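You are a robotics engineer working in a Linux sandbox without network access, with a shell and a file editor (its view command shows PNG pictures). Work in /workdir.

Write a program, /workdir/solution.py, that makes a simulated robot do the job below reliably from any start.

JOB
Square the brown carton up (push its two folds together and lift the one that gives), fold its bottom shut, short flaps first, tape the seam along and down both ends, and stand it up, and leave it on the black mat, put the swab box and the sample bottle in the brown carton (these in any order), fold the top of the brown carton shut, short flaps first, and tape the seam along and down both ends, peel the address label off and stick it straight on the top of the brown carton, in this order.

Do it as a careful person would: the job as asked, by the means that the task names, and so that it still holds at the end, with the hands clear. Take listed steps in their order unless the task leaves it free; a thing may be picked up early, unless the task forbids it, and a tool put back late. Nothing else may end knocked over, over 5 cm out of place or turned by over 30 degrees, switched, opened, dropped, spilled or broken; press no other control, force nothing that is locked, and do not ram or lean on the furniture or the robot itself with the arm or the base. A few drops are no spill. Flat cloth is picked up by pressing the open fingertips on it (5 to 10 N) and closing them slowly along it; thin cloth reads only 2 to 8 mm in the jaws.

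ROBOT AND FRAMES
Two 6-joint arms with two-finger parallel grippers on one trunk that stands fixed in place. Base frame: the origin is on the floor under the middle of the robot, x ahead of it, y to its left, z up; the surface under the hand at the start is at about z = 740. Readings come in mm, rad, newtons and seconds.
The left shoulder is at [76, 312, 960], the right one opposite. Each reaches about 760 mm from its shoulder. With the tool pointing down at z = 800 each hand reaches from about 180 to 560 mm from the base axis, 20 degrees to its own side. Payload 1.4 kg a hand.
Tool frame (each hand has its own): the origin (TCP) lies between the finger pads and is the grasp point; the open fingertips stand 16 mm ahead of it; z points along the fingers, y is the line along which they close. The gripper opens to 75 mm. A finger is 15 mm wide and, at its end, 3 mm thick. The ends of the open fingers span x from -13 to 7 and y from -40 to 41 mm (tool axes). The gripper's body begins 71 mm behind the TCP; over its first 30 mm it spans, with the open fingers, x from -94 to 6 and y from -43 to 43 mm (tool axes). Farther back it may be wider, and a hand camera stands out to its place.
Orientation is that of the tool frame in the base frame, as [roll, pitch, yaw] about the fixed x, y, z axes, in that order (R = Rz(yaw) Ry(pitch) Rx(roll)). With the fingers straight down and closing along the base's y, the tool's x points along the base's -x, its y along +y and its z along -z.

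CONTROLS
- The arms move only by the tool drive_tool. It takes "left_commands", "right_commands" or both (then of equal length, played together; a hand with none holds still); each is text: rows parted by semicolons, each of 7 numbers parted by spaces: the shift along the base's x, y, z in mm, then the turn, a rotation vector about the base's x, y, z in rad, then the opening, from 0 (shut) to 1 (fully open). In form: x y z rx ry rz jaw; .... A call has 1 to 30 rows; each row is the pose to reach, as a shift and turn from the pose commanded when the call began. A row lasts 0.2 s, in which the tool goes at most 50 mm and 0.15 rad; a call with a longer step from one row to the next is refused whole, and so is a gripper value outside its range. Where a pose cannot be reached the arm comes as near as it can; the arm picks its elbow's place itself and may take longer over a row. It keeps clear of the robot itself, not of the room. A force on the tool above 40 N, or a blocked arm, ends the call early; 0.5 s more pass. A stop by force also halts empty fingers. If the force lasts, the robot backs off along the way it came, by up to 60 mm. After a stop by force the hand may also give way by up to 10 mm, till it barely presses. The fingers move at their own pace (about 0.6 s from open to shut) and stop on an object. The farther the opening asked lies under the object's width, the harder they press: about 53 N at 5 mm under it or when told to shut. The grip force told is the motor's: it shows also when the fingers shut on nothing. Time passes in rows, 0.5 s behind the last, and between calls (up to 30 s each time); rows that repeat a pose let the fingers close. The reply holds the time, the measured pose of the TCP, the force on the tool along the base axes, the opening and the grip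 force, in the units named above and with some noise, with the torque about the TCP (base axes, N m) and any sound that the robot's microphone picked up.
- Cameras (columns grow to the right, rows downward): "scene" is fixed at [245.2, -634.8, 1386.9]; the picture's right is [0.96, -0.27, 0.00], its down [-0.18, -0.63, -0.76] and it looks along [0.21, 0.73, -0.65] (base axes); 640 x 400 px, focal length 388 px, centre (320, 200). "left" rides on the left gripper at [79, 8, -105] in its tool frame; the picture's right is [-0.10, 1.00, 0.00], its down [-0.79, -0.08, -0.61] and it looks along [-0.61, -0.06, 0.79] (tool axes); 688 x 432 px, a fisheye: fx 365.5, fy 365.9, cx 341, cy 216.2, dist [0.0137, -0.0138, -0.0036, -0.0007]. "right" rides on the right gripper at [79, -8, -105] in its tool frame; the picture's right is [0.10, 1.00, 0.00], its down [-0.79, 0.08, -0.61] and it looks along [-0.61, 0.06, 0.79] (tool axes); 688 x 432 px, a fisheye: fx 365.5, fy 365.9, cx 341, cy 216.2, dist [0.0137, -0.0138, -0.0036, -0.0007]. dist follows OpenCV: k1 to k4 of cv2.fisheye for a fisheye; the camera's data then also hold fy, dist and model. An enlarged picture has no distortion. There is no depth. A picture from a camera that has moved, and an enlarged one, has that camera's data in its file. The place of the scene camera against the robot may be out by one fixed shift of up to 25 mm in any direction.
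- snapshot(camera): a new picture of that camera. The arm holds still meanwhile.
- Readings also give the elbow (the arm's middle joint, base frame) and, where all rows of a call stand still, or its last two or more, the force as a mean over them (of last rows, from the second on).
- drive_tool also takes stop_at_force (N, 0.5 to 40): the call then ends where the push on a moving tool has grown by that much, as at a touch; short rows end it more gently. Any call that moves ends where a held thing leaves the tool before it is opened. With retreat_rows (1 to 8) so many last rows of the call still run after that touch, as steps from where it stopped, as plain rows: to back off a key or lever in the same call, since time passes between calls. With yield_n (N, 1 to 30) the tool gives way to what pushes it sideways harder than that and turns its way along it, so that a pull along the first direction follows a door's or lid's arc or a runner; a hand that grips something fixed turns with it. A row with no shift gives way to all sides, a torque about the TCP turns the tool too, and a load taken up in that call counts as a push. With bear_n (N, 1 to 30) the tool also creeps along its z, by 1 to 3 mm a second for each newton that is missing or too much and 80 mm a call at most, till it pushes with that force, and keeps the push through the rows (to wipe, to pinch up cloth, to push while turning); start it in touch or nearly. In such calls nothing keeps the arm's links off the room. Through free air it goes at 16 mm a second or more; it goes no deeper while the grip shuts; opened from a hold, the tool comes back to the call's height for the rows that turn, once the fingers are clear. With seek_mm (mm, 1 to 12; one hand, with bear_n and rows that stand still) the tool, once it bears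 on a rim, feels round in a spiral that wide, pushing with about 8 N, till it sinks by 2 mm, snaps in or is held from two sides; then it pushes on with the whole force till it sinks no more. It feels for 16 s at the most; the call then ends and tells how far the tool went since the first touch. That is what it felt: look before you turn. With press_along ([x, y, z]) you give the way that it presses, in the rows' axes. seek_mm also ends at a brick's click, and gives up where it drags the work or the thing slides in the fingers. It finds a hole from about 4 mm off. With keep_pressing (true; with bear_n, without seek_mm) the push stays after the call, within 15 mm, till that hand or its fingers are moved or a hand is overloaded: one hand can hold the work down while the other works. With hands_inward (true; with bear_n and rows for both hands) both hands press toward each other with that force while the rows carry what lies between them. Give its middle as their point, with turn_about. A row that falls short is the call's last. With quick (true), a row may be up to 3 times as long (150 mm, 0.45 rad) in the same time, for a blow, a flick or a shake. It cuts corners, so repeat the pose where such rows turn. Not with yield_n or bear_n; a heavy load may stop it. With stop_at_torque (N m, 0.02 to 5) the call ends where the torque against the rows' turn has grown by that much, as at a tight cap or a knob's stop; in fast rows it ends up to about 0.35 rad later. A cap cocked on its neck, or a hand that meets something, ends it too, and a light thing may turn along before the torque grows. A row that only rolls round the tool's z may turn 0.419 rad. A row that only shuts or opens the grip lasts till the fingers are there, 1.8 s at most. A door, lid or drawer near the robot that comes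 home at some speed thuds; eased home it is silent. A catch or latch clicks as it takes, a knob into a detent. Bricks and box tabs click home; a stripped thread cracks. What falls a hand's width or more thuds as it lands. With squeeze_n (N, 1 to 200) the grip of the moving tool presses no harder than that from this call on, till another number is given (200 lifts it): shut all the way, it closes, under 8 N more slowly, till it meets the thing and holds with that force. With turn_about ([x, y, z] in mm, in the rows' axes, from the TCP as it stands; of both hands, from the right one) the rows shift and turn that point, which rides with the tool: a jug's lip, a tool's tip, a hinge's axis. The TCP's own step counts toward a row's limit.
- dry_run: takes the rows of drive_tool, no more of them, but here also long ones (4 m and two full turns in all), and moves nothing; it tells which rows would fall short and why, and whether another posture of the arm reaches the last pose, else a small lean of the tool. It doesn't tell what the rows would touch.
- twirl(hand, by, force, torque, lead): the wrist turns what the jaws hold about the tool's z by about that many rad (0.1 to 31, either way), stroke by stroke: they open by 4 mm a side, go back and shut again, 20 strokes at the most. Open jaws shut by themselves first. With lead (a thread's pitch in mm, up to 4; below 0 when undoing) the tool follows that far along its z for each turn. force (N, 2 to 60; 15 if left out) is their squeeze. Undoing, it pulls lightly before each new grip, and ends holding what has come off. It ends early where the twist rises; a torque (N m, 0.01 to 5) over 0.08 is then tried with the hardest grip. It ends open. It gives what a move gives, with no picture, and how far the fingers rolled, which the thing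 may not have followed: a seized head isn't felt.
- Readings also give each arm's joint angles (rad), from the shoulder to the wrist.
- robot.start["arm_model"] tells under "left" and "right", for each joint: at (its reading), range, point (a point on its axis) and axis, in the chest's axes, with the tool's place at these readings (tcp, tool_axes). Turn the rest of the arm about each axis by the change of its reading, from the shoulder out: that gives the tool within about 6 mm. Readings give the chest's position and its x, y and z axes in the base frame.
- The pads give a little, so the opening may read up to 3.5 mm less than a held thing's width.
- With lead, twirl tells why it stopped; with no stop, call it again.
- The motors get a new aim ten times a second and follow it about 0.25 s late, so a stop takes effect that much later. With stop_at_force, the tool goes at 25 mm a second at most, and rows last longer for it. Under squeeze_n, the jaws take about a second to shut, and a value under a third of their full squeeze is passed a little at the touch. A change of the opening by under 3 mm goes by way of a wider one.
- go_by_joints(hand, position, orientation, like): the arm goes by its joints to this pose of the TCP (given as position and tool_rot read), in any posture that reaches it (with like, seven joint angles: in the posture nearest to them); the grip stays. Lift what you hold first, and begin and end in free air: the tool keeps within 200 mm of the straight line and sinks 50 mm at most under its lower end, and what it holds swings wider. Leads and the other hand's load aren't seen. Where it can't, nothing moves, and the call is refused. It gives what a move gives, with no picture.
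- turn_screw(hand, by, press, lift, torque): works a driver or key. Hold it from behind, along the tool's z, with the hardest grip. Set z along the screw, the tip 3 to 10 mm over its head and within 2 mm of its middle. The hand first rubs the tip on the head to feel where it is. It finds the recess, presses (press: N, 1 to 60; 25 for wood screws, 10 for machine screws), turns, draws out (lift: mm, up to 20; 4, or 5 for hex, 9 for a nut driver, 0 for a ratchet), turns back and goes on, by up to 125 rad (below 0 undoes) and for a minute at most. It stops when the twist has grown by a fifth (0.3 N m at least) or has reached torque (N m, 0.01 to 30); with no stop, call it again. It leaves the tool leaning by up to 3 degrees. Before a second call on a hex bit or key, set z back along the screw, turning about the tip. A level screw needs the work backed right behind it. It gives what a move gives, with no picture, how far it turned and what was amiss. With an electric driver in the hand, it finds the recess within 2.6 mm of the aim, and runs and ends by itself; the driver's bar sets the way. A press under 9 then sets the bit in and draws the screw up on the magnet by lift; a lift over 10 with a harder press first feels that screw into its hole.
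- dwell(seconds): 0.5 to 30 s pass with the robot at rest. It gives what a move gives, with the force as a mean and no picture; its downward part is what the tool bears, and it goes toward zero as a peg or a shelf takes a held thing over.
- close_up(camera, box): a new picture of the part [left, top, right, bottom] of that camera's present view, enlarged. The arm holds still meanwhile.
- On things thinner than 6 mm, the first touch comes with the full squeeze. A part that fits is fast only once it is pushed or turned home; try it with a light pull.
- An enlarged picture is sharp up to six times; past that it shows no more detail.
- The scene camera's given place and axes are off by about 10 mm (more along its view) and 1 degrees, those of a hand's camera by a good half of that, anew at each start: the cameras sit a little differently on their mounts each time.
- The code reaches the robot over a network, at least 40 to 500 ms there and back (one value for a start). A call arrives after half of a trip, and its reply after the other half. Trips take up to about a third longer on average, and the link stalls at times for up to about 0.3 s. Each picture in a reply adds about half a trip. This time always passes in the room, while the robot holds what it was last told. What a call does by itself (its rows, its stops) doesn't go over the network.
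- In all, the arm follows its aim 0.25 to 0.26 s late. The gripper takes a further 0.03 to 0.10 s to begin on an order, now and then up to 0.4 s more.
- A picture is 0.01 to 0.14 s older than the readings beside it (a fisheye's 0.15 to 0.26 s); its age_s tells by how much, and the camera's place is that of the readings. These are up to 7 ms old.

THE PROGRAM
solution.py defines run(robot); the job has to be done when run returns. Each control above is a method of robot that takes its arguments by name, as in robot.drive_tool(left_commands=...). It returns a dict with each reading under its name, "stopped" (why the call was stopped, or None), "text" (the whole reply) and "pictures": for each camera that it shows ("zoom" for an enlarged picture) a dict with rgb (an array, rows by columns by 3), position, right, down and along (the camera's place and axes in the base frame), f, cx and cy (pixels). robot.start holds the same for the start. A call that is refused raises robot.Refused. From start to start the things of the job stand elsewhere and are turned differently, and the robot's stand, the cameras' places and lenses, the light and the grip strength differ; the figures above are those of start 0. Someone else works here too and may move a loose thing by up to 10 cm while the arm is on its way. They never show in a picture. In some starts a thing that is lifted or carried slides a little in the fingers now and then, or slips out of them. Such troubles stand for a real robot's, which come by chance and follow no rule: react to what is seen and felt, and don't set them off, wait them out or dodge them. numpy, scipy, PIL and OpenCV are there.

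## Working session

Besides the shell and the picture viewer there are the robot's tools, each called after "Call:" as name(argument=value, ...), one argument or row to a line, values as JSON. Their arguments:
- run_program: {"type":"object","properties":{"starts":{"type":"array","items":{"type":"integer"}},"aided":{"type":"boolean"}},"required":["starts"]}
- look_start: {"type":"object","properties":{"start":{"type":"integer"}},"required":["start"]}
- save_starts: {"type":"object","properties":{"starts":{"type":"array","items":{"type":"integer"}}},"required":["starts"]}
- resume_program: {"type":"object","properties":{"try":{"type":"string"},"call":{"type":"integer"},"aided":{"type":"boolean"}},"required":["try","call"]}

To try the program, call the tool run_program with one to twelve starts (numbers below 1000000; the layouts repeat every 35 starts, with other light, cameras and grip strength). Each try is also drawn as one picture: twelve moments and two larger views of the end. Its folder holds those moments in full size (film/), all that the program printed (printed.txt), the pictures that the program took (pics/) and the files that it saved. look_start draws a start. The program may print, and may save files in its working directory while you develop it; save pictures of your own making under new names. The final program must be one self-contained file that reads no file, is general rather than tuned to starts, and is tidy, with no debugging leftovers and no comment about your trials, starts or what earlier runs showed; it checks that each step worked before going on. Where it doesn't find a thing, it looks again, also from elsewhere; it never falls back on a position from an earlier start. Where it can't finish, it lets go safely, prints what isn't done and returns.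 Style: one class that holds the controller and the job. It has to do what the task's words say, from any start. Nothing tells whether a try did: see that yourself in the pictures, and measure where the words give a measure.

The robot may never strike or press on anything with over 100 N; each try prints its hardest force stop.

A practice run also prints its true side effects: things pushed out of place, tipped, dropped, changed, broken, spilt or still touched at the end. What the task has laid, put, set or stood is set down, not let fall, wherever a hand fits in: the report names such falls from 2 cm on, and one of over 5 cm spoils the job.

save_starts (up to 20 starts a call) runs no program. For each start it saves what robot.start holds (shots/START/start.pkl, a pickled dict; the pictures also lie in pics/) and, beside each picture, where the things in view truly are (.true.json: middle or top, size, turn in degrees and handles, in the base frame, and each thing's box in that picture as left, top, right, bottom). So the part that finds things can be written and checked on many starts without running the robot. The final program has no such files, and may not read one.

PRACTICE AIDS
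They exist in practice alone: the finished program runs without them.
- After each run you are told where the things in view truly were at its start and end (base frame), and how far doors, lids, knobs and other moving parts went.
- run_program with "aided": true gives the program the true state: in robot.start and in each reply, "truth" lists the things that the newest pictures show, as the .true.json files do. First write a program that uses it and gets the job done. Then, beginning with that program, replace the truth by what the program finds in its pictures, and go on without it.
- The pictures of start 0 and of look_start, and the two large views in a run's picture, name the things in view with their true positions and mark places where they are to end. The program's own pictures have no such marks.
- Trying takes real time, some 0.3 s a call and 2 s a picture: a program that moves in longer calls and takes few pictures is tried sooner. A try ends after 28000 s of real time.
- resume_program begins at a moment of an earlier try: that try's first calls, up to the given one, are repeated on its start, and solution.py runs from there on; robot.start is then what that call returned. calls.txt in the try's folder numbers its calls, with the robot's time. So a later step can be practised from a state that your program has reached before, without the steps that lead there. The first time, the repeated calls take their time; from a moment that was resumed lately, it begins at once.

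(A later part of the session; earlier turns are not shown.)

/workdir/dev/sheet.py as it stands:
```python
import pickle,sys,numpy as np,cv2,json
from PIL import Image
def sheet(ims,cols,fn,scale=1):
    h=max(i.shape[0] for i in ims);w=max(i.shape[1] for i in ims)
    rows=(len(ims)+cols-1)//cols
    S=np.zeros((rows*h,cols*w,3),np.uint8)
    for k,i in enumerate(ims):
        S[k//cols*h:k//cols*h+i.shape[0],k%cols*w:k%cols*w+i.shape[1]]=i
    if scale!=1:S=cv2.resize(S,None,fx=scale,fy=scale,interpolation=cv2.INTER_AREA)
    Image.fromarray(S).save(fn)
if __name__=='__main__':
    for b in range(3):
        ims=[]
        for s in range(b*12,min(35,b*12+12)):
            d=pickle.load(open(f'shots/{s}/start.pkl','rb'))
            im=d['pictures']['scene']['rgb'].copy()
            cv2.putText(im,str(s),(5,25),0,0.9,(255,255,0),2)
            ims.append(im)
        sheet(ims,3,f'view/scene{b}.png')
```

View /workdir/view/scene0.png

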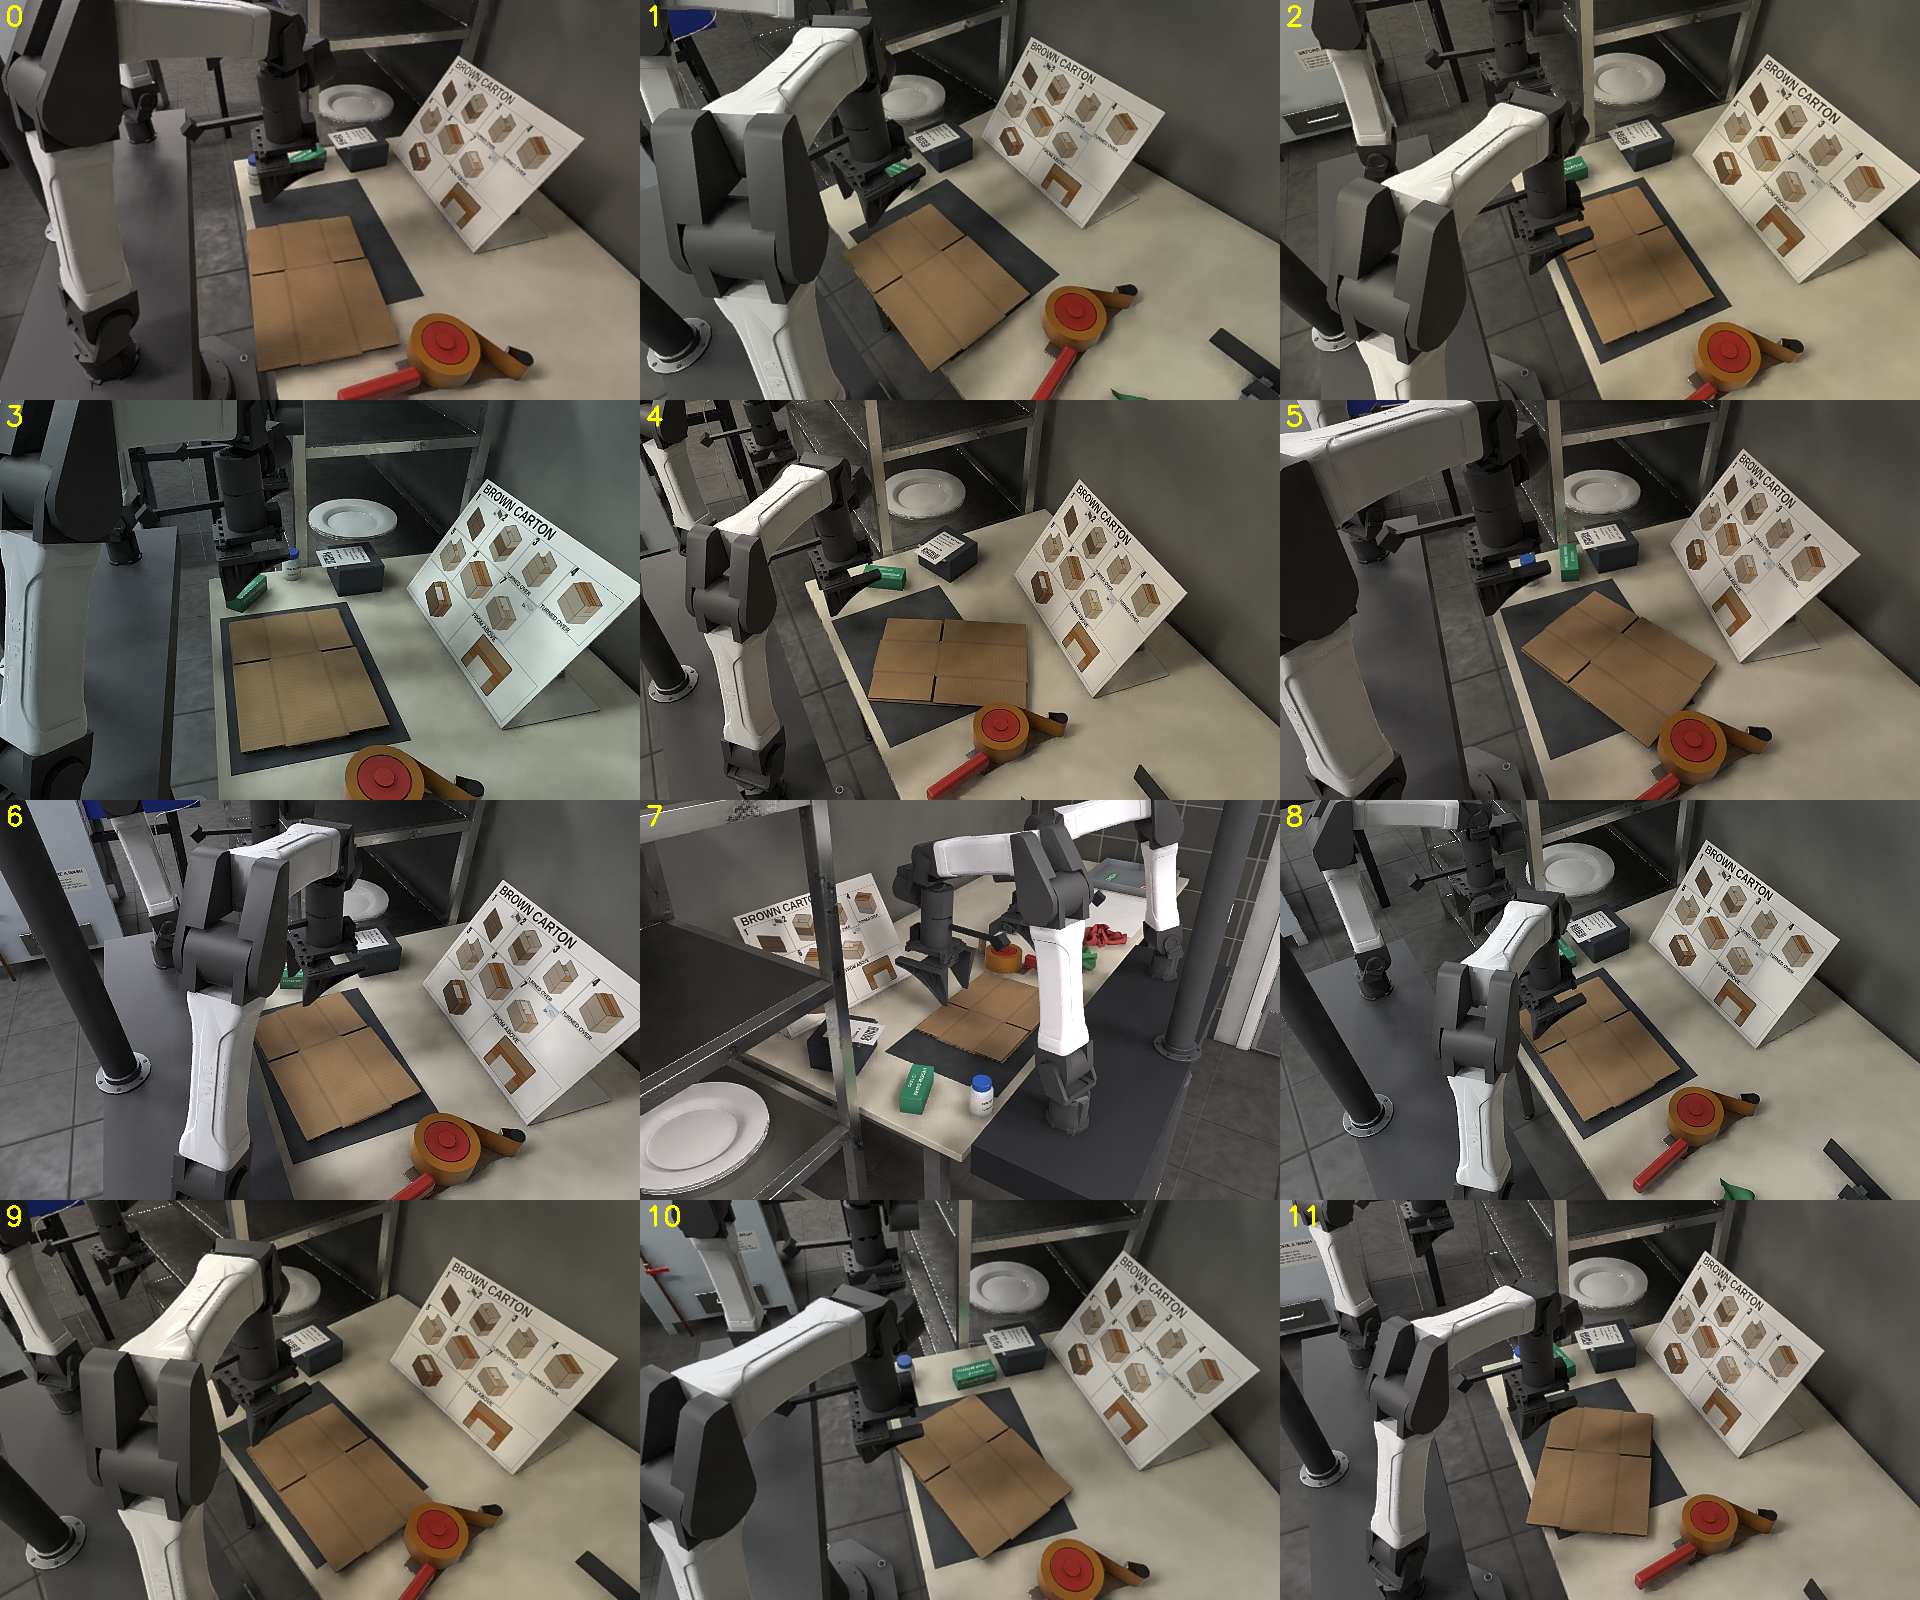

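View /workdir/view/scene1.png

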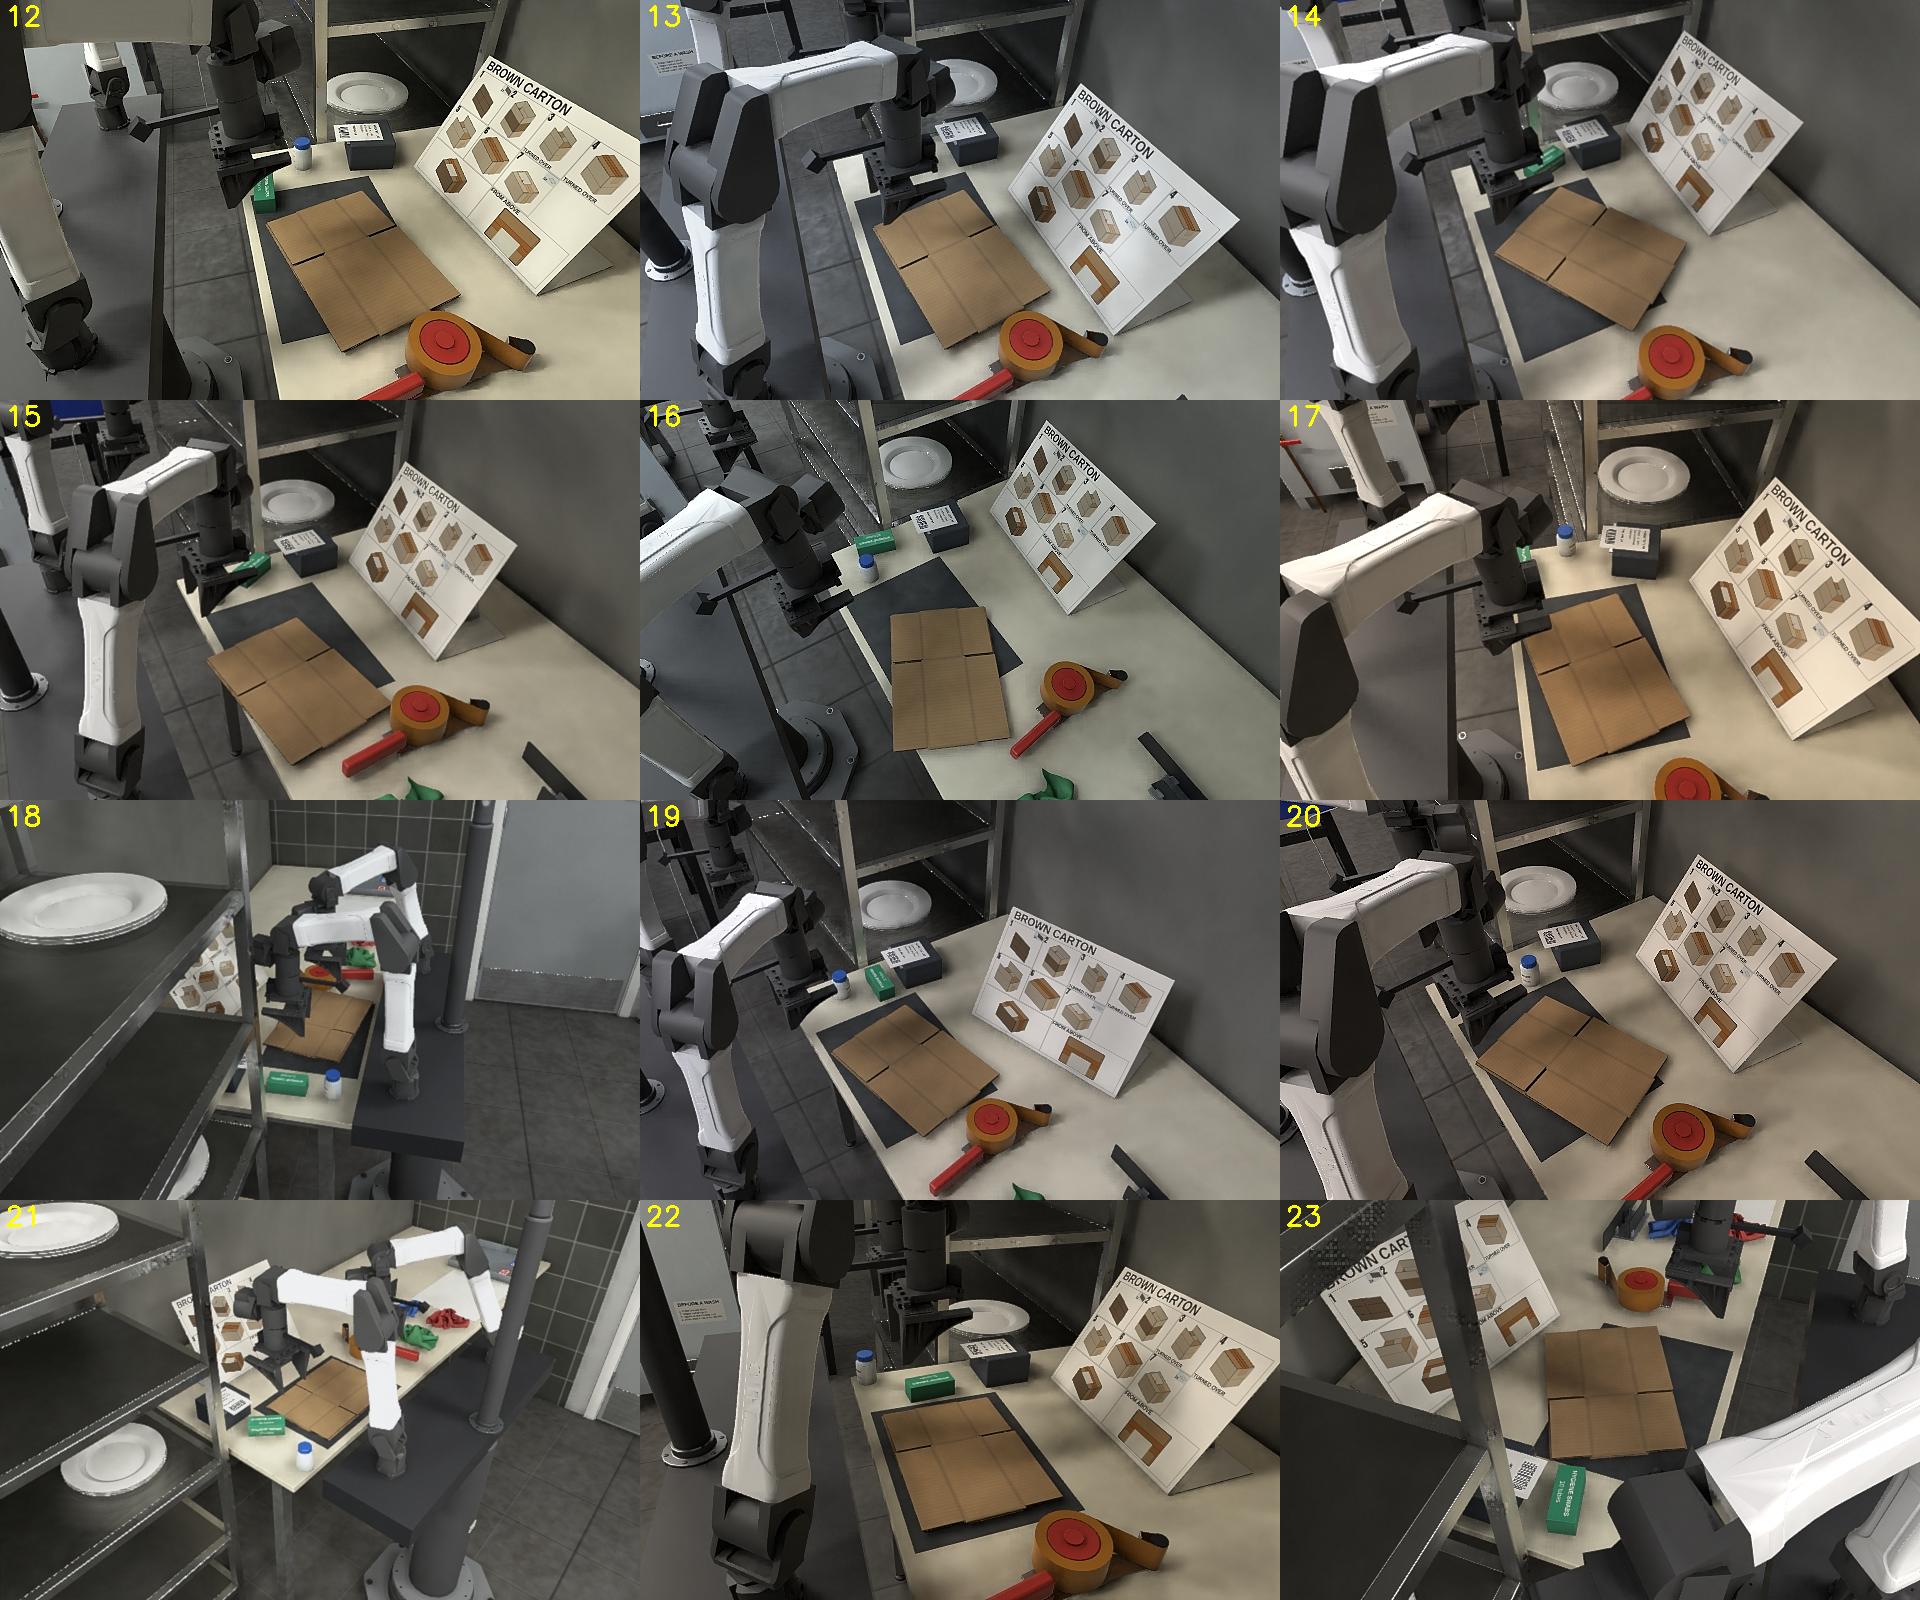

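View /workdir/view/scene2.png

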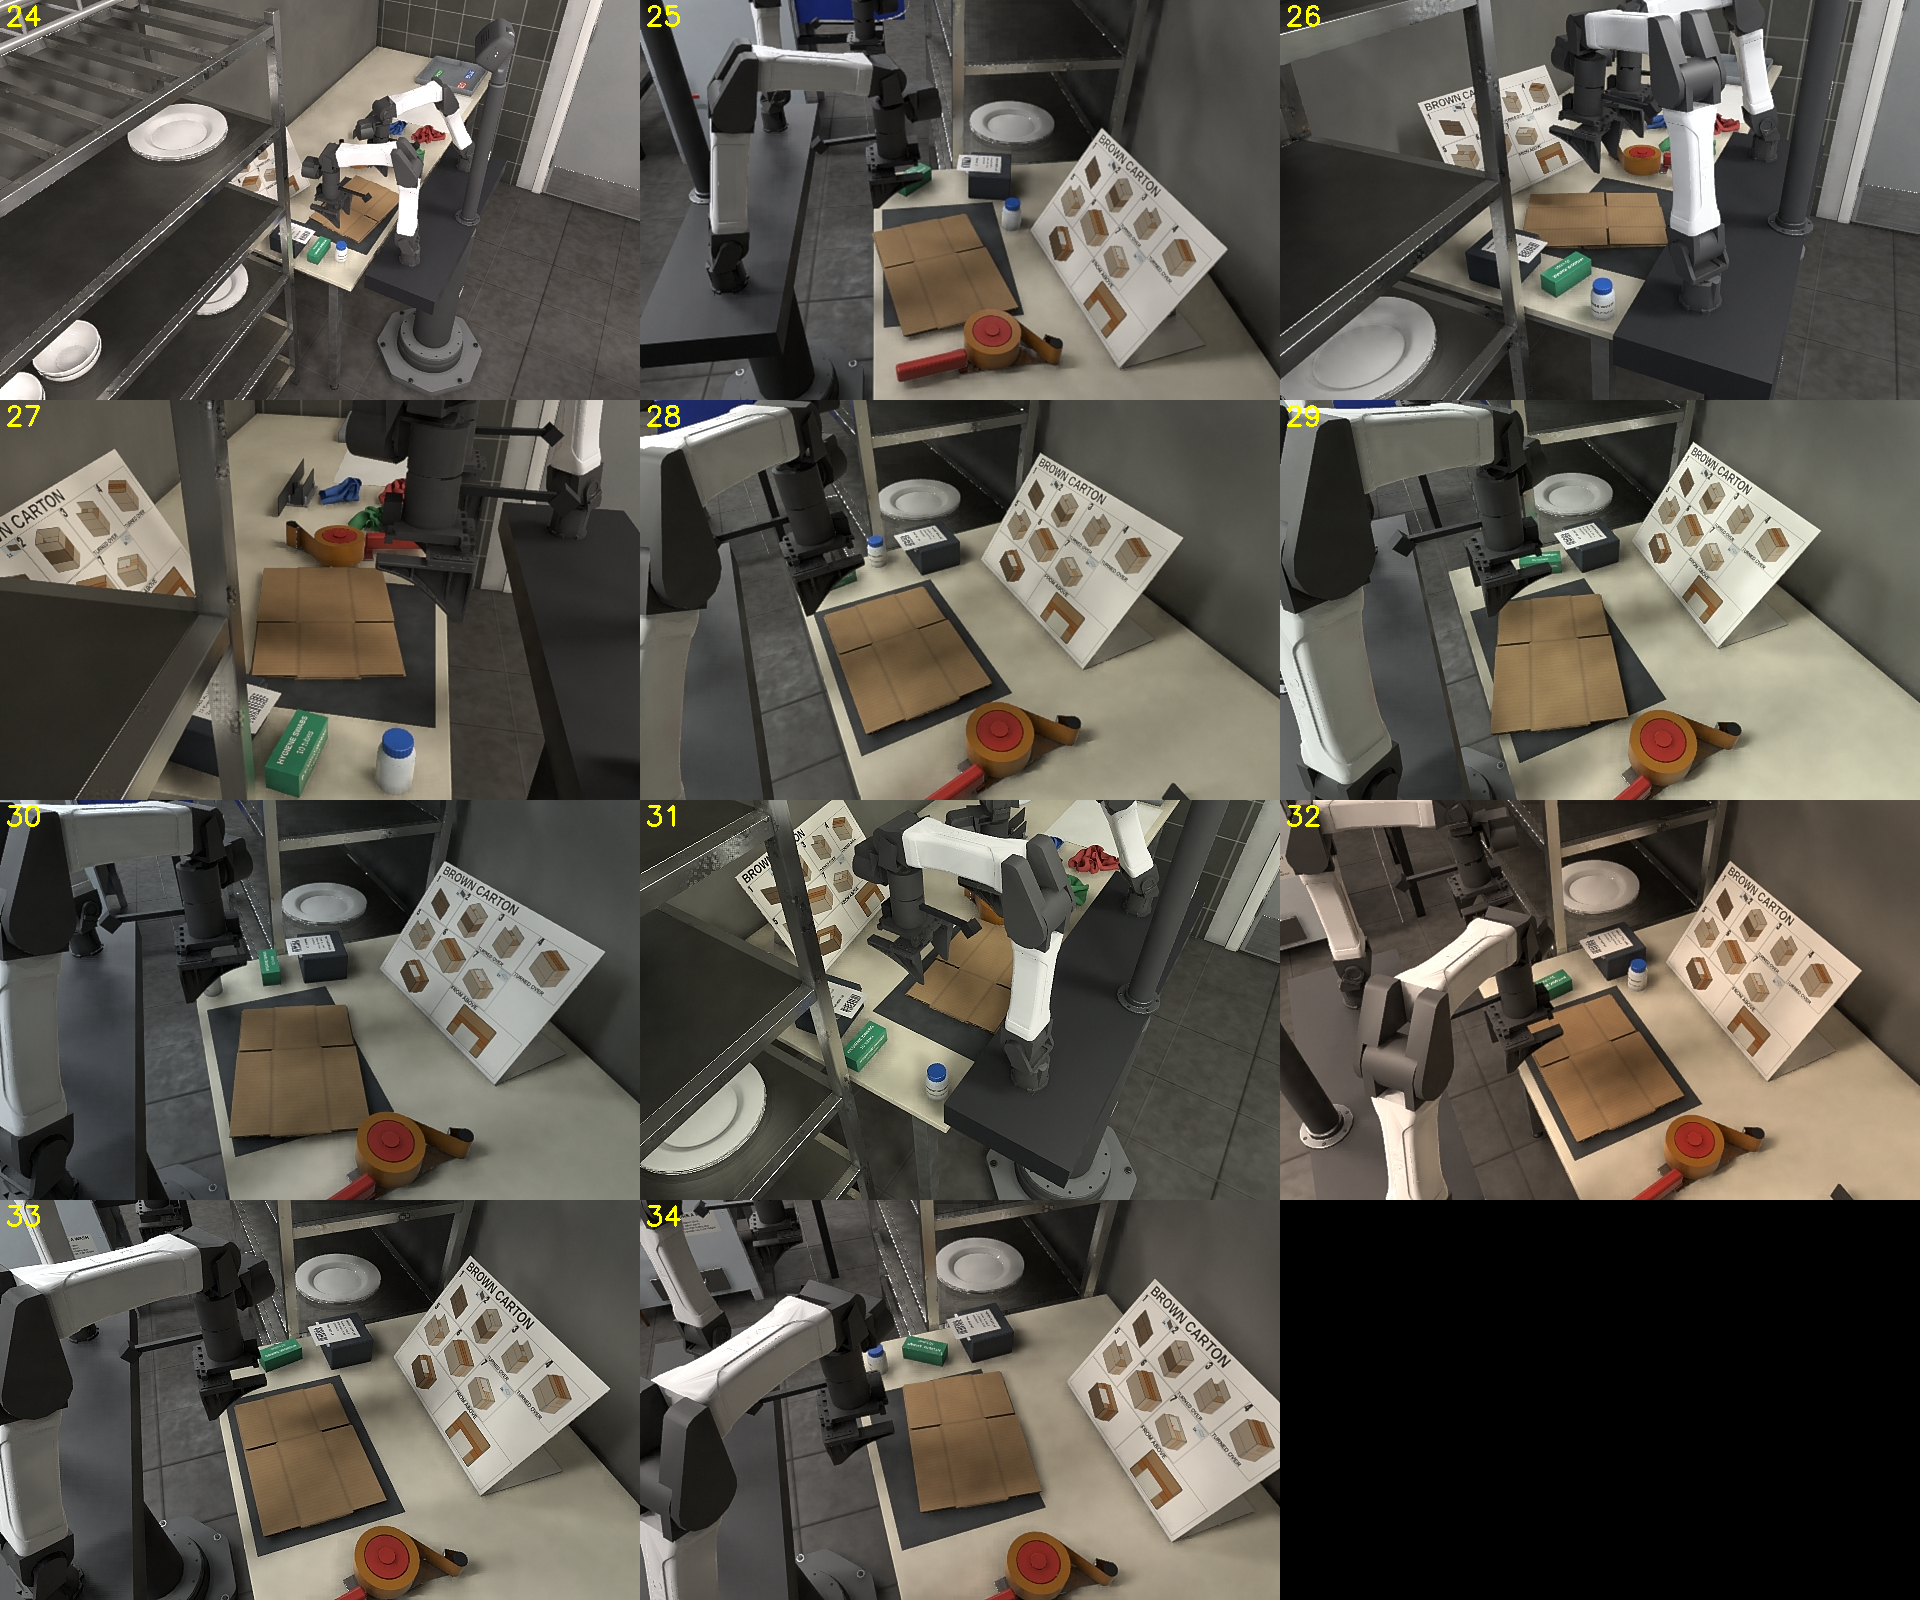

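```bash
cd /workdir; python3 - <<'E'
import json,pickle,numpy as np
for s in range(35):
    T={}
    for c in ['scene','left','right']:
        for t in json.load(open(f'/workdir/shots/{s}/pics/000_{c}.true.json'))['things']:
            T[t['name']]=t
    for n in ['red tape gun','label feeder']:
        if n in T: print(s,T[n])
E
pip list 2>/dev/null
```

```text
2 {'name': 'red tape gun', 'centre': [514.0, -296.0, 769.0], 'size': [307.0, 125.0, 58.0], 'yaw': 10.0, 'tilt': 0, 'foot_top_z': [740.0, 798.0], 'handles': [[425.0, -329.0, 769.0]], 'box': [74, 144, 175, 301]}
2 {'name': 'label feeder', 'centre': [666.0, 275.0, 777.0], 'size': [120.0, 118.0, 75.0], 'yaw': -90.0, 'tilt': 0, 'foot_top_z': [740.0, 815.0], 'box': [523, 361, 561, 397]}
4 {'name': 'red tape gun', 'centre': [458.0, -343.0, 769.0], 'size': [307.0, 125.0, 58.0], 'yaw': 10.0, 'tilt': 0, 'foot_top_z': [740.0, 798.0], 'handles': [[370.0, -377.0, 769.0]], 'box': [65, 80, 198, 283]}
5 {'name': 'red tape gun', 'centre': [481.0, -343.0, 769.0], 'size': [307.0, 125.0, 58.0], 'yaw': 12.0, 'tilt': 0, 'foot_top_z': [740.0, 798.0], 'handles': [[393.0, -379.0, 769.0]], 'box': [75, 105, 201, 273]}
7 {'name': 'red tape gun', 'centre': [466.0, -333.0, 769.0], 'size': [307.0, 125.0, 58.0], 'yaw': 0.0, 'tilt': 0, 'foot_top_z': [740.0, 798.0], 'handles': [[372.0, -350.0, 769.0]], 'box': [43, 88, 160, 317]}
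7 {'name': 'label feeder', 'centre': [588.0, 256.0, 777.0], 'size': [120.0, 118.0, 75.0], 'yaw': -73.0, 'tilt': 0, 'foot_top_z': [740.0, 815.0], 'box': [508, 273, 561, 334]}
9 {'name': 'red tape gun', 'centre': [464.0, -348.0, 769.0], 'size': [307.0, 125.0, 58.0], 'yaw': 11.0, 'tilt': 0, 'foot_top_z': [740.0, 798.0], 'handles': [[375.0, -384.0, 769.0]], 'box': [77, 69, 206, 276]}
10 {'name': 'red tape gun', 'centre': [533.0, -293.0, 769.0], 'size': [307.0, 125.0, 58.0], 'yaw': 12.0, 'tilt': 0, 'foot_top_z': [740.0, 798.0], 'handles': [[446.0, -329.0, 769.0]], 'box': [59, 157, 159, 287]}
14 {'name': 'red tape gun', 'centre': [428.0, -369.0, 769.0], 'size': [307.0, 125.0, 58.0], 'yaw': 4.0, 'tilt': 0, 'foot_top_z': [740.0, 798.0], 'handles': [[336.0, -393.0, 769.0]], 'box': [21, 29, 159, 278]}
14 {'name': 'label feeder', 'centre': [576.0, 229.0, 777.0], 'size': [120.0, 118.0, 75.0], 'yaw': -90.0, 'tilt': 0, 'foot_top_z': [740.0, 815.0], 'box': [512, 279, 563, 336]}
18 {'name': 'red tape gun', 'centre': [364.0, -346.0, 769.0], 'size': [307.0, 125.0, 58.0], 'yaw': 10.0, 'tilt': 0, 'foot_top_z': [740.0, 798.0], 'handles': [[275.0, -379.0, 769.0]], 'box': [-1, -25, 173, 260]}
18 {'name': 'label feeder', 'centre': [552.0, 211.0, 777.0], 'size': [120.0, 118.0, 75.0], 'yaw': -89.0, 'tilt': 0, 'foot_top_z': [740.0, 815.0], 'box': [520, 264, 577, 321]}
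20 {'name': 'red tape gun', 'centre': [481.0, -371.0, 769.0], 'size': [307.0, 125.0, 58.0], 'yaw': 4.0, 'tilt': 0, 'foot_top_z': [740.0, 798.0], 'handles': [[389.0, -395.0, 769.0]], 'box': [29, 70, 156, 296]}
20 {'name': 'label feeder', 'centre': [644.0, 206.0, 777.0], 'size': [120.0, 118.0, 75.0], 'yaw': -105.0, 'tilt': 0, 'foot_top_z': [740.0, 815.0]}
21 {'name': 'red tape gun', 'centre': [464.0, -246.0, 769.0], 'size': [307.0, 125.0, 58.0], 'yaw': 10.0, 'tilt': 0, 'foot_top_z': [740.0, 798.0], 'handles': [[375.0, -279.0, 769.0]], 'box': [101, 83, 223, 280]}
21 {'name': 'label feeder', 'centre': [616.0, 325.0, 777.0], 'size': [120.0, 118.0, 75.0], 'yaw': -90.0, 'tilt': 0, 'foot_top_z': [740.0, 815.0], 'box': [530, 305, 615, 398]}
23 {'name': 'red tape gun', 'centre': [493.0, -366.0, 769.0], 'size': [307.0, 125.0, 58.0], 'yaw': 5.0, 'tilt': 0, 'foot_top_z': [740.0, 798.0], 'handles': [[401.0, -391.0, 769.0]], 'box': [36, 59, 174, 298]}
24 {'name': 'red tape gun', 'centre': [495.0, -274.0, 769.0], 'size': [307.0, 125.0, 58.0], 'yaw': 3.0, 'tilt': 0, 'foot_top_z': [740.0, 798.0], 'handles': [[403.0, -296.0, 769.0]], 'box': [57, 99, 173, 317]}
24 {'name': 'label feeder', 'centre': [514.0, 332.0, 777.0], 'size': [120.0, 118.0, 75.0], 'yaw': -88.0, 'tilt': 0, 'foot_top_z': [740.0, 815.0], 'box': [513, 235, 606, 323]}
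26 {'name': 'red tape gun', 'centre': [362.0, -352.0, 769.0], 'size': [307.0, 125.0, 58.0], 'yaw': 8.0, 'tilt': 0, 'foot_top_z': [740.0, 798.0], 'handles': [[272.0, -382.0, 769.0]], 'box': [3, -96, 212, 225]}
27 {'name': 'red tape gun', 'centre': [464.0, -350.0, 769.0], 'size': [307.0, 125.0, 58.0], 'yaw': 10.0, 'tilt': 0, 'foot_top_z': [740.0, 798.0], 'handles': [[375.0, -384.0, 769.0]], 'box': [35, 113, 173, 313]}
27 {'name': 'label feeder', 'centre': [586.0, 217.0, 777.0], 'size': [120.0, 118.0, 75.0], 'yaw': -101.0, 'tilt': 0, 'foot_top_z': [740.0, 815.0], 'box': [509, 272, 574, 335]}
31 {'name': 'red tape gun', 'centre': [371.0, -248.0, 769.0], 'size': [307.0, 125.0, 58.0], 'yaw': 14.0, 'tilt': 0, 'foot_top_z': [740.0, 798.0], 'handles': [[285.0, -288.0, 769.0]], 'box': [16, -32, 205, 263]}
31 {'name': 'label feeder', 'centre': [545.0, 310.0, 777.0], 'size': [120.0, 118.0, 75.0], 'yaw': -81.0, 'tilt': 0, 'foot_top_z': [740.0, 815.0], 'box': [512, 266, 602, 350]}
32 {'name': 'red tape gun', 'centre': [514.0, -296.0, 769.0], 'size': [307.0, 125.0, 58.0], 'yaw': 10.0, 'tilt': 0, 'foot_top_z': [740.0, 798.0], 'handles': [[425.0, -329.0, 769.0]], 'box': [85, 132, 186, 286]}
34 {'name': 'red tape gun', 'centre': [523.0, -268.0, 769.0], 'size': [307.0, 125.0, 58.0], 'yaw': 6.0, 'tilt': 0, 'foot_top_z': [740.0, 798.0], 'handles': [[432.0, -295.0, 769.0]], 'box': [98, 133, 184, 276]}
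```

```bash
cd /workdir; cat > solution.py <<'E'
import numpy as np, time, sys, os
def run(robot):
    print(sys.version, os.getcwd(), os.listdir('.'))
    print([m for m in dir(robot) if not m.startswith('_')])
    r=robot.close_up(camera='scene',box=[410,70,640,330])
    print(r['text'], r.keys())
    r=robot.close_up(camera='scene',box=[420,70,540,200])
    r=robot.close_up(camera='scene',box=[490,110,640,250])
    r=robot.close_up(camera='scene',box=[400,160,560,300])
    r=robot.close_up(camera='scene',box=[340,270,560,400])
    r=robot.close_up(camera='scene',box=[320,110,420,190])
    print(r['pictures']['zoom']['rgb'].shape,{k:v for k,v in r['pictures']['zoom'].items() if k!='rgb'})
    r=robot.drive_tool(right_commands='0 -40 0 0 0 0 1;0 -80 0 0 0 0 1;0 -120 0 0 0 0 1;0 -160 0 0 0 0 1;0 -200 0 0 0 0 1')
    print(r['text'],r.keys())
    for t in r.get('truth',[]): print(t)
    r=robot.snapshot(camera='right')
    print(r['text'],r.keys())
    print(r.get('truth'))
    r=robot.dry_run(right_commands='0 -40 0 0 0 0 1;600 -80 0 0 0 0 1')
    print(r)
E
```

```text
(no output)
```

Call:
run_program(
  starts=[12],
  aided=true,
)

```text
start 12: the program ran to its end; ended at 3 s after 9 calls; force stops 0; side effects: none; picture: runs/004_start12/film.png
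truly, at the start (base frame, mm): brown carton middle [498.0, -83.0, 744.0], turned -78.0 degrees; black mat top [485.0, -100.0, 742.0], turned -90.0 degrees; swab box middle [372.0, 77.0, 762.0], turned -97.0 degrees; brown carton inside top [454.0, -92.0, 815.0], turned -78.0 degrees; sample bottle middle [485.0, 178.0, 777.0], turned -139.0 degrees; address label middle [627.0, 179.0, 815.0], turned -101.0 degrees; brown carton front bottom flap middle [413.0, -101.0, 744.0], turned to 0.0 degrees (shut 90.0, open 0.0); brown carton left bottom flap middle [411.0, -71.0, 750.0], turned to 0.0 degrees (shut 90.0, open 0.0); brown carton back bottom flap middle [443.0, -238.0, 753.0], turned to 0.0 degrees (shut 90.0, open 0.0); brown carton right bottom flap middle [453.0, -266.0, 746.0], turned to -0.0 degrees (shut 90.0, open 0.0); brown carton left wall middle [491.0, -53.0, 750.0], turned to 2.0 degrees (shut 90.0, open 0.0); brown carton back wall middle [527.0, -219.0, 753.0], turned to 178.0 degrees (shut 90.0, open 0.0); brown carton right wall middle [534.0, -249.0, 746.0], turned to 2.0 degrees (shut 90.0, open 0.0); brown carton left top flap middle [572.0, -36.0, 750.0], turned to 0.0 degrees (shut 90.0, open 0.0); brown carton front top flap middle [582.0, -64.0, 744.0], turned to 0.0 degrees (shut 90.0, open 0.0); brown carton back top flap middle [612.0, -201.0, 753.0], turned to 0.0 degrees (shut 90.0, open 0.0)
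truly, at the end (base frame, mm): brown carton middle [498.0, -83.0, 744.0], turned -78.0 degrees; black mat top [485.0, -100.0, 742.0], turned -90.0 degrees; swab box middle [372.0, 77.0, 762.0], turned -97.0 degrees; brown carton inside top [454.0, -92.0, 815.0], turned -78.0 degrees; sample bottle middle [485.0, 178.0, 777.0], turned -139.0 degrees; address label middle [627.0, 179.0, 815.0], turned -101.0 degrees; brown carton right bottom flap middle [453.0, -266.0, 746.0], turned to -0.0 degrees (shut 90.0, open 0.0); brown carton back bottom flap middle [443.0, -238.0, 753.0], turned to 0.0 degrees (shut 90.0, open 0.0); red tape gun middle [543.0, -400.0, 769.0], turned 10.0 degrees; green tea towel middle [458.0, -576.0, 757.0]; brown carton right wall middle [534.0, -249.0, 746.0], turned to 2.0 degrees (shut 90.0, open 0.0); brown carton back wall middle [527.0, -219.0, 753.0], turned to 178.0 degrees (shut 90.0, open 0.0); brown carton front bottom flap middle [413.0, -101.0, 744.0], turned to 0.0 degrees (shut 90.0, open 0.0); brown carton left bottom flap middle [411.0, -71.0, 750.0], turned to 0.0 degrees (shut 90.0, open 0.0); brown carton right top flap middle [614.0, -231.0, 746.0], turned to -0.0 degrees (shut 90.0, open 0.0); brown carton back top flap middle [612.0, -201.0, 753.0], turned to 0.0 degrees (shut 90.0, open 0.0)
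truly, parts that move: brown carton front bottom flap turns from 90 (shut) to 0 (open) degrees: 0 at the start, 0 to 0 on the way, 0 at the end; brown carton left bottom flap turns from 90 (shut) to 0 (open) degrees: 0 at the start, 0 to 0 on the way, 0 at the end; brown carton back bottom flap turns from 90 (shut) to 0 (open) degrees: 0 at the start, 0 to 0 on the way, 0 at the end; brown carton right bottom flap turns from 90 (shut) to 0 (open) degrees: -0 at the start, -0 to -0 on the way, -0 at the end; brown carton left wall turns from 90 (shut) to 0 (open) degrees: 2 at the start, 2 to 2 on the way, 2 at the end; brown carton back wall turns from 90 (shut) to 0 (open) degrees: 178 at the start, 178 to 178 on the way, 178 at the end; brown carton right wall turns from 90 (shut) to 0 (open) degrees: 2 at the start, 2 to 2 on the way, 2 at the end; brown carton left top flap turns from 90 (shut) to 0 (open) degrees: 0 at the start, 0 to 0 on the way, 0 at the end
 [454.0, -92.0, 815.0], 'size': [188.0, 128.0], 'yaw': -78.0}, {'name': 'sample bottle', 'centre': [485.0, 178.0, 777.0], 'size': [46.0, 46.0, 74.0], 'yaw': -139.0, 'tilt': 0, 'foot_top_z': [740.0, 814.0]}, {'name': 'address label', 'centre': [627.0, 179.0, 815.0], 'size': [76.0, 114.0, 0.0], 'yaw': -101.0, 'tilt': 0, 'foot_top_z': [814.0, 816.0]}, {'name': 'brown carton right bottom flap', 'centre': [453.0, -266.0, 746.0], 'handles': [[422.0, -250.0, 745.0]], 'moves': 'turns', 'axis': [-0.21, 0.98, -0.03], 'pivot': [488.0, -259.0, 746.0], 'now': -0.0, 'shut_open': [90.0, 0.0]}, {'name': 'brown carton back bottom flap', 'centre': [443.0, -238.0, 753.0], 'handles': [[423.0, -275.0, 753.0]], 'moves': 'turns', 'axis': [0.21, -0.98, 0.0], 'pivot': [478.0, -230.0, 753.0], 'now': 0.0, 'shut_open': [90.0, 0.0]}, {'name':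 'red tape gun', 'centre': [543.0, -400.0, 769.0], 'size': [307.0, 125.0, 58.0], 'yaw': 10.0, 'tilt': 0, 'foot_top_z': [740.0, 798.0], 'handles': [[454.0, -434.0, 769.0]]}, {'name': 'green tea towel', 'centre': [458.0, -576.0, 757.0], 'corners': [[516.0, -502.0, 751.0], [369.0, -543.0, 748.0], [437.0, -660.0, 745.0], [552.0, -560.0, 744.0]], 'top_z': 798.0}, {'name': 'brown carton right wall', 'centre': [534.0, -249.0, 746.0], 'moves': 'turns', 'axis': [-0.98, -0.21, 0.0], 'pivot': [519.0, -180.0, 745.0], 'now': 2.0, 'shut_open': [90.0, 0.0]}, {'name': 'brown carton back wall', 'centre': [527.0, -219.0, 753.0], 'moves': 'turns', 'axis': [-0.98, -0.21, 0.0], 'pivot': [548.0, -317.0, 751.0], 'now': 178.0, 'shut_open': [90.0, 0.0]}, {'name': 'brown carton front bottom flap', 'centre': [413.0, -101.0, 744.0], 'handles': [[380.0, -75.0, 744.0]], 'moves': 'turns', 'axis': [-0.21, 0.98, 0.0], 'pivot': [448.0, -93.0, 744.0], 'now': 0.0, 'shut_open': [90.0, 0.0]}, {'name': 'brown carton left bottom flap', 'centre': [411.0, -71.0, 750.0], 'handles': [[389.0, -98.0, 751.0]], 'moves': 'turns', 'axis': [0.21, -0.98, 0.03], 'pivot': [446.0, -63.0, 750.0], 'now': 0.0, 'shut_open': [90.0, 0.0]}, {'name': 'brown carton right top flap', 'centre': [614.0, -231.0, 746.0], 'handles': [[641.0, -226.0, 746.0]], 'moves': 'turns', 'axis': [0.21, -0.98, 0.03], 'pivot': [579.0, -239.0, 746.0], 'now': -0.0, 'shut_open': [90.0, 0.0]}, {'name': 'brown carton back top flap', 'centre': [612.0, -201.0, 753.0], 'handles': [[638.0, -195.0, 753.0]], 'moves': 'turns', 'axis': [-0.21, 0.98, 0.0], 'pivot': [577.0, -209.0, 753.0], 'now': 0.0, 'shut_open': [90.0, 0.0]}], 'pictures': {}}
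```

```bash
cd /workdir/runs/004_start12; ls -R . | head -60; cut -c1-400 printed.txt | head -70; cat calls.txt
```

```text
.:
calls.txt
film
film.png
pics
printed.txt
solution.py

./film:
00_0s.png
01_0s.png
02_0s.png
03_0s.png
04_0s.png
05_0s.png
06_3s.png
07_3s.png
08_3s.png
09_3s.png
10_3s.png
11_3s.png

./pics:
000_left.json
000_left.png
000_right.json
000_right.png
000_scene.json
000_scene.png
001_zoom.json
001_zoom.png
002_zoom.json
002_zoom.png
003_zoom.json
003_zoom.png
004_zoom.json
004_zoom.png
005_zoom.json
005_zoom.png
006_zoom.json
006_zoom.png
008_right.json
008_right.png
3.13.15 (main, Aug  5 2026, 12:25:43) [GCC 15.3.0] /workdir/runs/004_start12 ['.link', 'solution.py', 'printed.txt', 'pics']
['Refused', 'start']
1.54 times; it has an f, cx and cy of its own dict_keys(['stopped', 'text', '1.54 times; it has an f, cx and cy of its own', 'truth', 'pictures'])
(400, 640, 3) {'position': array([ 326.2, -678. , 1401.4]), 'right': array([ 0.9683, -0.2497,  0.    ]), 'down': array([-0.1614, -0.6259, -0.763 ]), 'along': array([ 0.1906,  0.7389, -0.6463]), 'f': 2113.1, 'cx': 70.0, 'cy': 450.0, 'age_s': 0.069}
time: 2.5
left_position: [265.9, 458.5, 974.3]
left_tool_rot: [3.131, -0.002, -3.14]
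left_ft_force: [-0.2, 0.5, 0.2]
left_ft_torque: [0.0, 0.01, 0.0]
left_width: 74.7
left_gripper_force: 0.1
left_joint angles: [-0.56, 0.086, 0.0, 1.758, 1.293, 1.58, -0.559]
left_elbow: [96.9, 322.5, 1223.0]
right_position: [297.8, -355.8, 975.7]
right_tool_rot: [-3.141, 0.001, 3.14]
right_ft_force: [0.5, 0.3, 1.3]
right_ft_torque: [-0.01, 0.0, -0.01]
right_width: 74.9
right_gripper_force: 0.0
right_joint angles: [-0.195, 0.056, 0.0, 1.785, 1.299, 1.571, -0.194]
right_elbow: [93.4, -310.5, 1223.3]
right joints allow a turn about the tool's z of: [2.443, -1.92]
chest position: [-0.1, -0.1, 960.0]
chest axes: [[1.0, 0.0, 0.0], [0.0, 1.0, 0.0], [0.0, 0.0, 1.0]] dict_keys(['stopped', 'text', 'time', 'left_position', 'left_tool_rot', 'left_ft_force', 'left_ft_torque', 'left_width', 'left_gripper_force', 'left_joint angles', 'left_elbow', 'right_position', 'right_tool_rot', 'right_ft_force', 'right_ft_torque', 'right_width', 'right_gripper_force', 'right_joint angles', 'right_elbow', "right joi
{'name': 'brown carton', 'centre': [498.0, -83.0, 744.0], 'size': [200.0, 101.0, 4.0], 'yaw': -78.0, 'tilt': 0, 'foot_top_z': [742.0, 745.0]}
{'name': 'black mat', 'top': [485.0, -100.0, 742.0], 'size': [390.0, 290.0], 'yaw': -90.0}
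{'name': 'swab box', 'centre': [372.0, 77.0, 762.0], 'size': [105.0, 45.0, 40.0], 'yaw': -97.0, 'tilt': 0, 'foot_top_z': [742.0, 782.0]}
{'name': 'brown carton inside', 'top': [454.0, -92.0, 815.0], 'size': [188.0, 128.0], 'yaw': -78.0}
{'name': 'sample bottle', 'centre': [485.0, 178.0, 777.0], 'size': [46.0, 46.0, 74.0], 'yaw': -139.0, 'tilt': 0, 'foot_top_z': [740.0, 814.0]}
{'name': 'address label', 'centre': [627.0, 179.0, 815.0], 'size': [76.0, 114.0, 0.0], 'yaw': -101.0, 'tilt': 0, 'foot_top_z': [814.0, 816.0]}
{'name': 'brown carton right bottom flap', 'centre': [453.0, -266.0, 746.0], 'handles': [[422.0, -250.0, 745.0]], 'moves': 'turns', 'axis': [-0.21, 0.98, -0.03], 'pivot': [488.0, -259.0, 746.0], 'now': -0.0, 'shut_open': [90.0, 0.0]}
{'name': 'brown carton back bottom flap', 'centre': [443.0, -238.0, 753.0], 'handles': [[423.0, -275.0, 753.0]], 'moves': 'turns', 'axis': [0.21, -0.98, 0.0], 'pivot': [478.0, -230.0, 753.0], 'now': 0.0, 'shut_open': [90.0, 0.0]}
{'name': 'red tape gun', 'centre': [543.0, -400.0, 769.0], 'size': [307.0, 125.0, 58.0], 'yaw': 10.0, 'tilt': 0, 'foot_top_z': [740.0, 798.0], 'handles': [[454.0, -434.0, 769.0]]}
{'name': 'green tea towel', 'centre': [458.0, -576.0, 757.0], 'corners': [[516.0, -502.0, 751.0], [369.0, -543.0, 748.0], [437.0, -660.0, 745.0], [552.0, -560.0, 744.0]], 'top_z': 798.0}
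{'name': 'brown carton right wall', 'centre': [534.0, -249.0, 746.0], 'moves': 'turns', 'axis': [-0.98, -0.21, 0.0], 'pivot': [519.0, -180.0, 745.0], 'now': 2.0, 'shut_open': [90.0, 0.0]}
{'name': 'brown carton back wall', 'centre': [527.0, -219.0, 753.0], 'moves': 'turns', 'axis': [-0.98, -0.21, 0.0], 'pivot': [548.0, -317.0, 751.0], 'now': 178.0, 'shut_open': [90.0, 0.0]}
{'name': 'brown carton front bottom flap', 'centre': [413.0, -101.0, 744.0], 'handles': [[380.0, -75.0, 744.0]], 'moves': 'turns', 'axis': [-0.21, 0.98, 0.0], 'pivot': [448.0, -93.0, 744.0], 'now': 0.0, 'shut_open': [90.0, 0.0]}
{'name': 'brown carton left bottom flap', 'centre': [411.0, -71.0, 750.0], 'handles': [[389.0, -98.0, 751.0]], 'moves': 'turns', 'axis': [0.21, -0.98, 0.03], 'pivot': [446.0, -63.0, 750.0], 'now': 0.0, 'shut_open': [90.0, 0.0]}
{'name': 'brown carton right top flap', 'centre': [614.0, -231.0, 746.0], 'handles': [[641.0, -226.0, 746.0]], 'moves': 'turns', 'axis': [0.21, -0.98, 0.03], 'pivot': [579.0, -239.0, 746.0], 'now': -0.0, 'shut_open': [90.0, 0.0]}
{'name': 'brown carton back top flap', 'centre': [612.0, -201.0, 753.0], 'handles': [[638.0, -195.0, 753.0]], 'moves': 'turns', 'axis': [-0.21, 0.98, 0.0], 'pivot': [577.0, -209.0, 753.0], 'now': 0.0, 'shut_open': [90.0, 0.0]}
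taken dict_keys(['stopped', 'text', 'taken', 'truth', 'pictures'])
[{'name': 'brown carton', 'centre': [498.0, -83.0, 744.0], 'size': [200.0, 101.0, 4.0], 'yaw': -78.0, 'tilt': 0, 'foot_top_z': [742.0, 745.0]}, {'name': 'black mat', 'top': [485.0, -100.0, 742.0], 'size': [390.0, 290.0], 'yaw': -90.0}, {'name': 'swab box', 'centre': [372.0, 77.0, 762.0], 'size': [105.0, 45.0, 40.0], 'yaw': -97.0, 'tilt': 0, 'foot_top_z': [742.0, 782.0]}, {'name': 'brown carton ins
{'stopped': None, 'text': 'right hand would fall short: row 2 (row 2: joint 4 at its end (1 is at the shoulder); short by 457.0 mm and 0.0 rad; no clear posture reaches the last pose from here)', 'right hand would fall short': 'row 2 (row 2: joint 4 at its end (1 is at the shoulder); short by 457.0 mm and 0.0 rad; no clear posture reaches the last pose from here)', 'truth': [{'name': 'brown carton
1 0.1 s close_up
2 0.3 s close_up
3 0.4 s close_up
4 0.6 s close_up
5 0.7 s close_up
6 0.8 s close_up
7 2.5 s drive_tool
8 2.6 s snapshot
9 2.8 s dry_run
```

```bash
cd /workdir; cat > dev/mont.py <<'E'
import sys,numpy as np,cv2
sys.path.insert(0,'/workdir/dev')
from sheet import sheet
from PIL import Image
# usage: mont.py out cols scale files...
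out,cols,scale=sys.argv[1],int(sys.argv[2]),float(sys.argv[3])
ims=[]
for f in sys.argv[4:]:
    im=np.array(Image.open(f).convert('RGB'))
    cv2.putText(im,f.split('/')[-1][:-4],(5,20),0,0.6,(255,255,0),2)
    ims.append(im)
sheet(ims,cols,'/workdir/view/'+out+'.png',scale)
E
python3 dev/mont.py a 2 1 runs/004_start12/pics/00[2-6]_zoom.png runs/004_start12/pics/008_right.png
```

```text
(no output)
```

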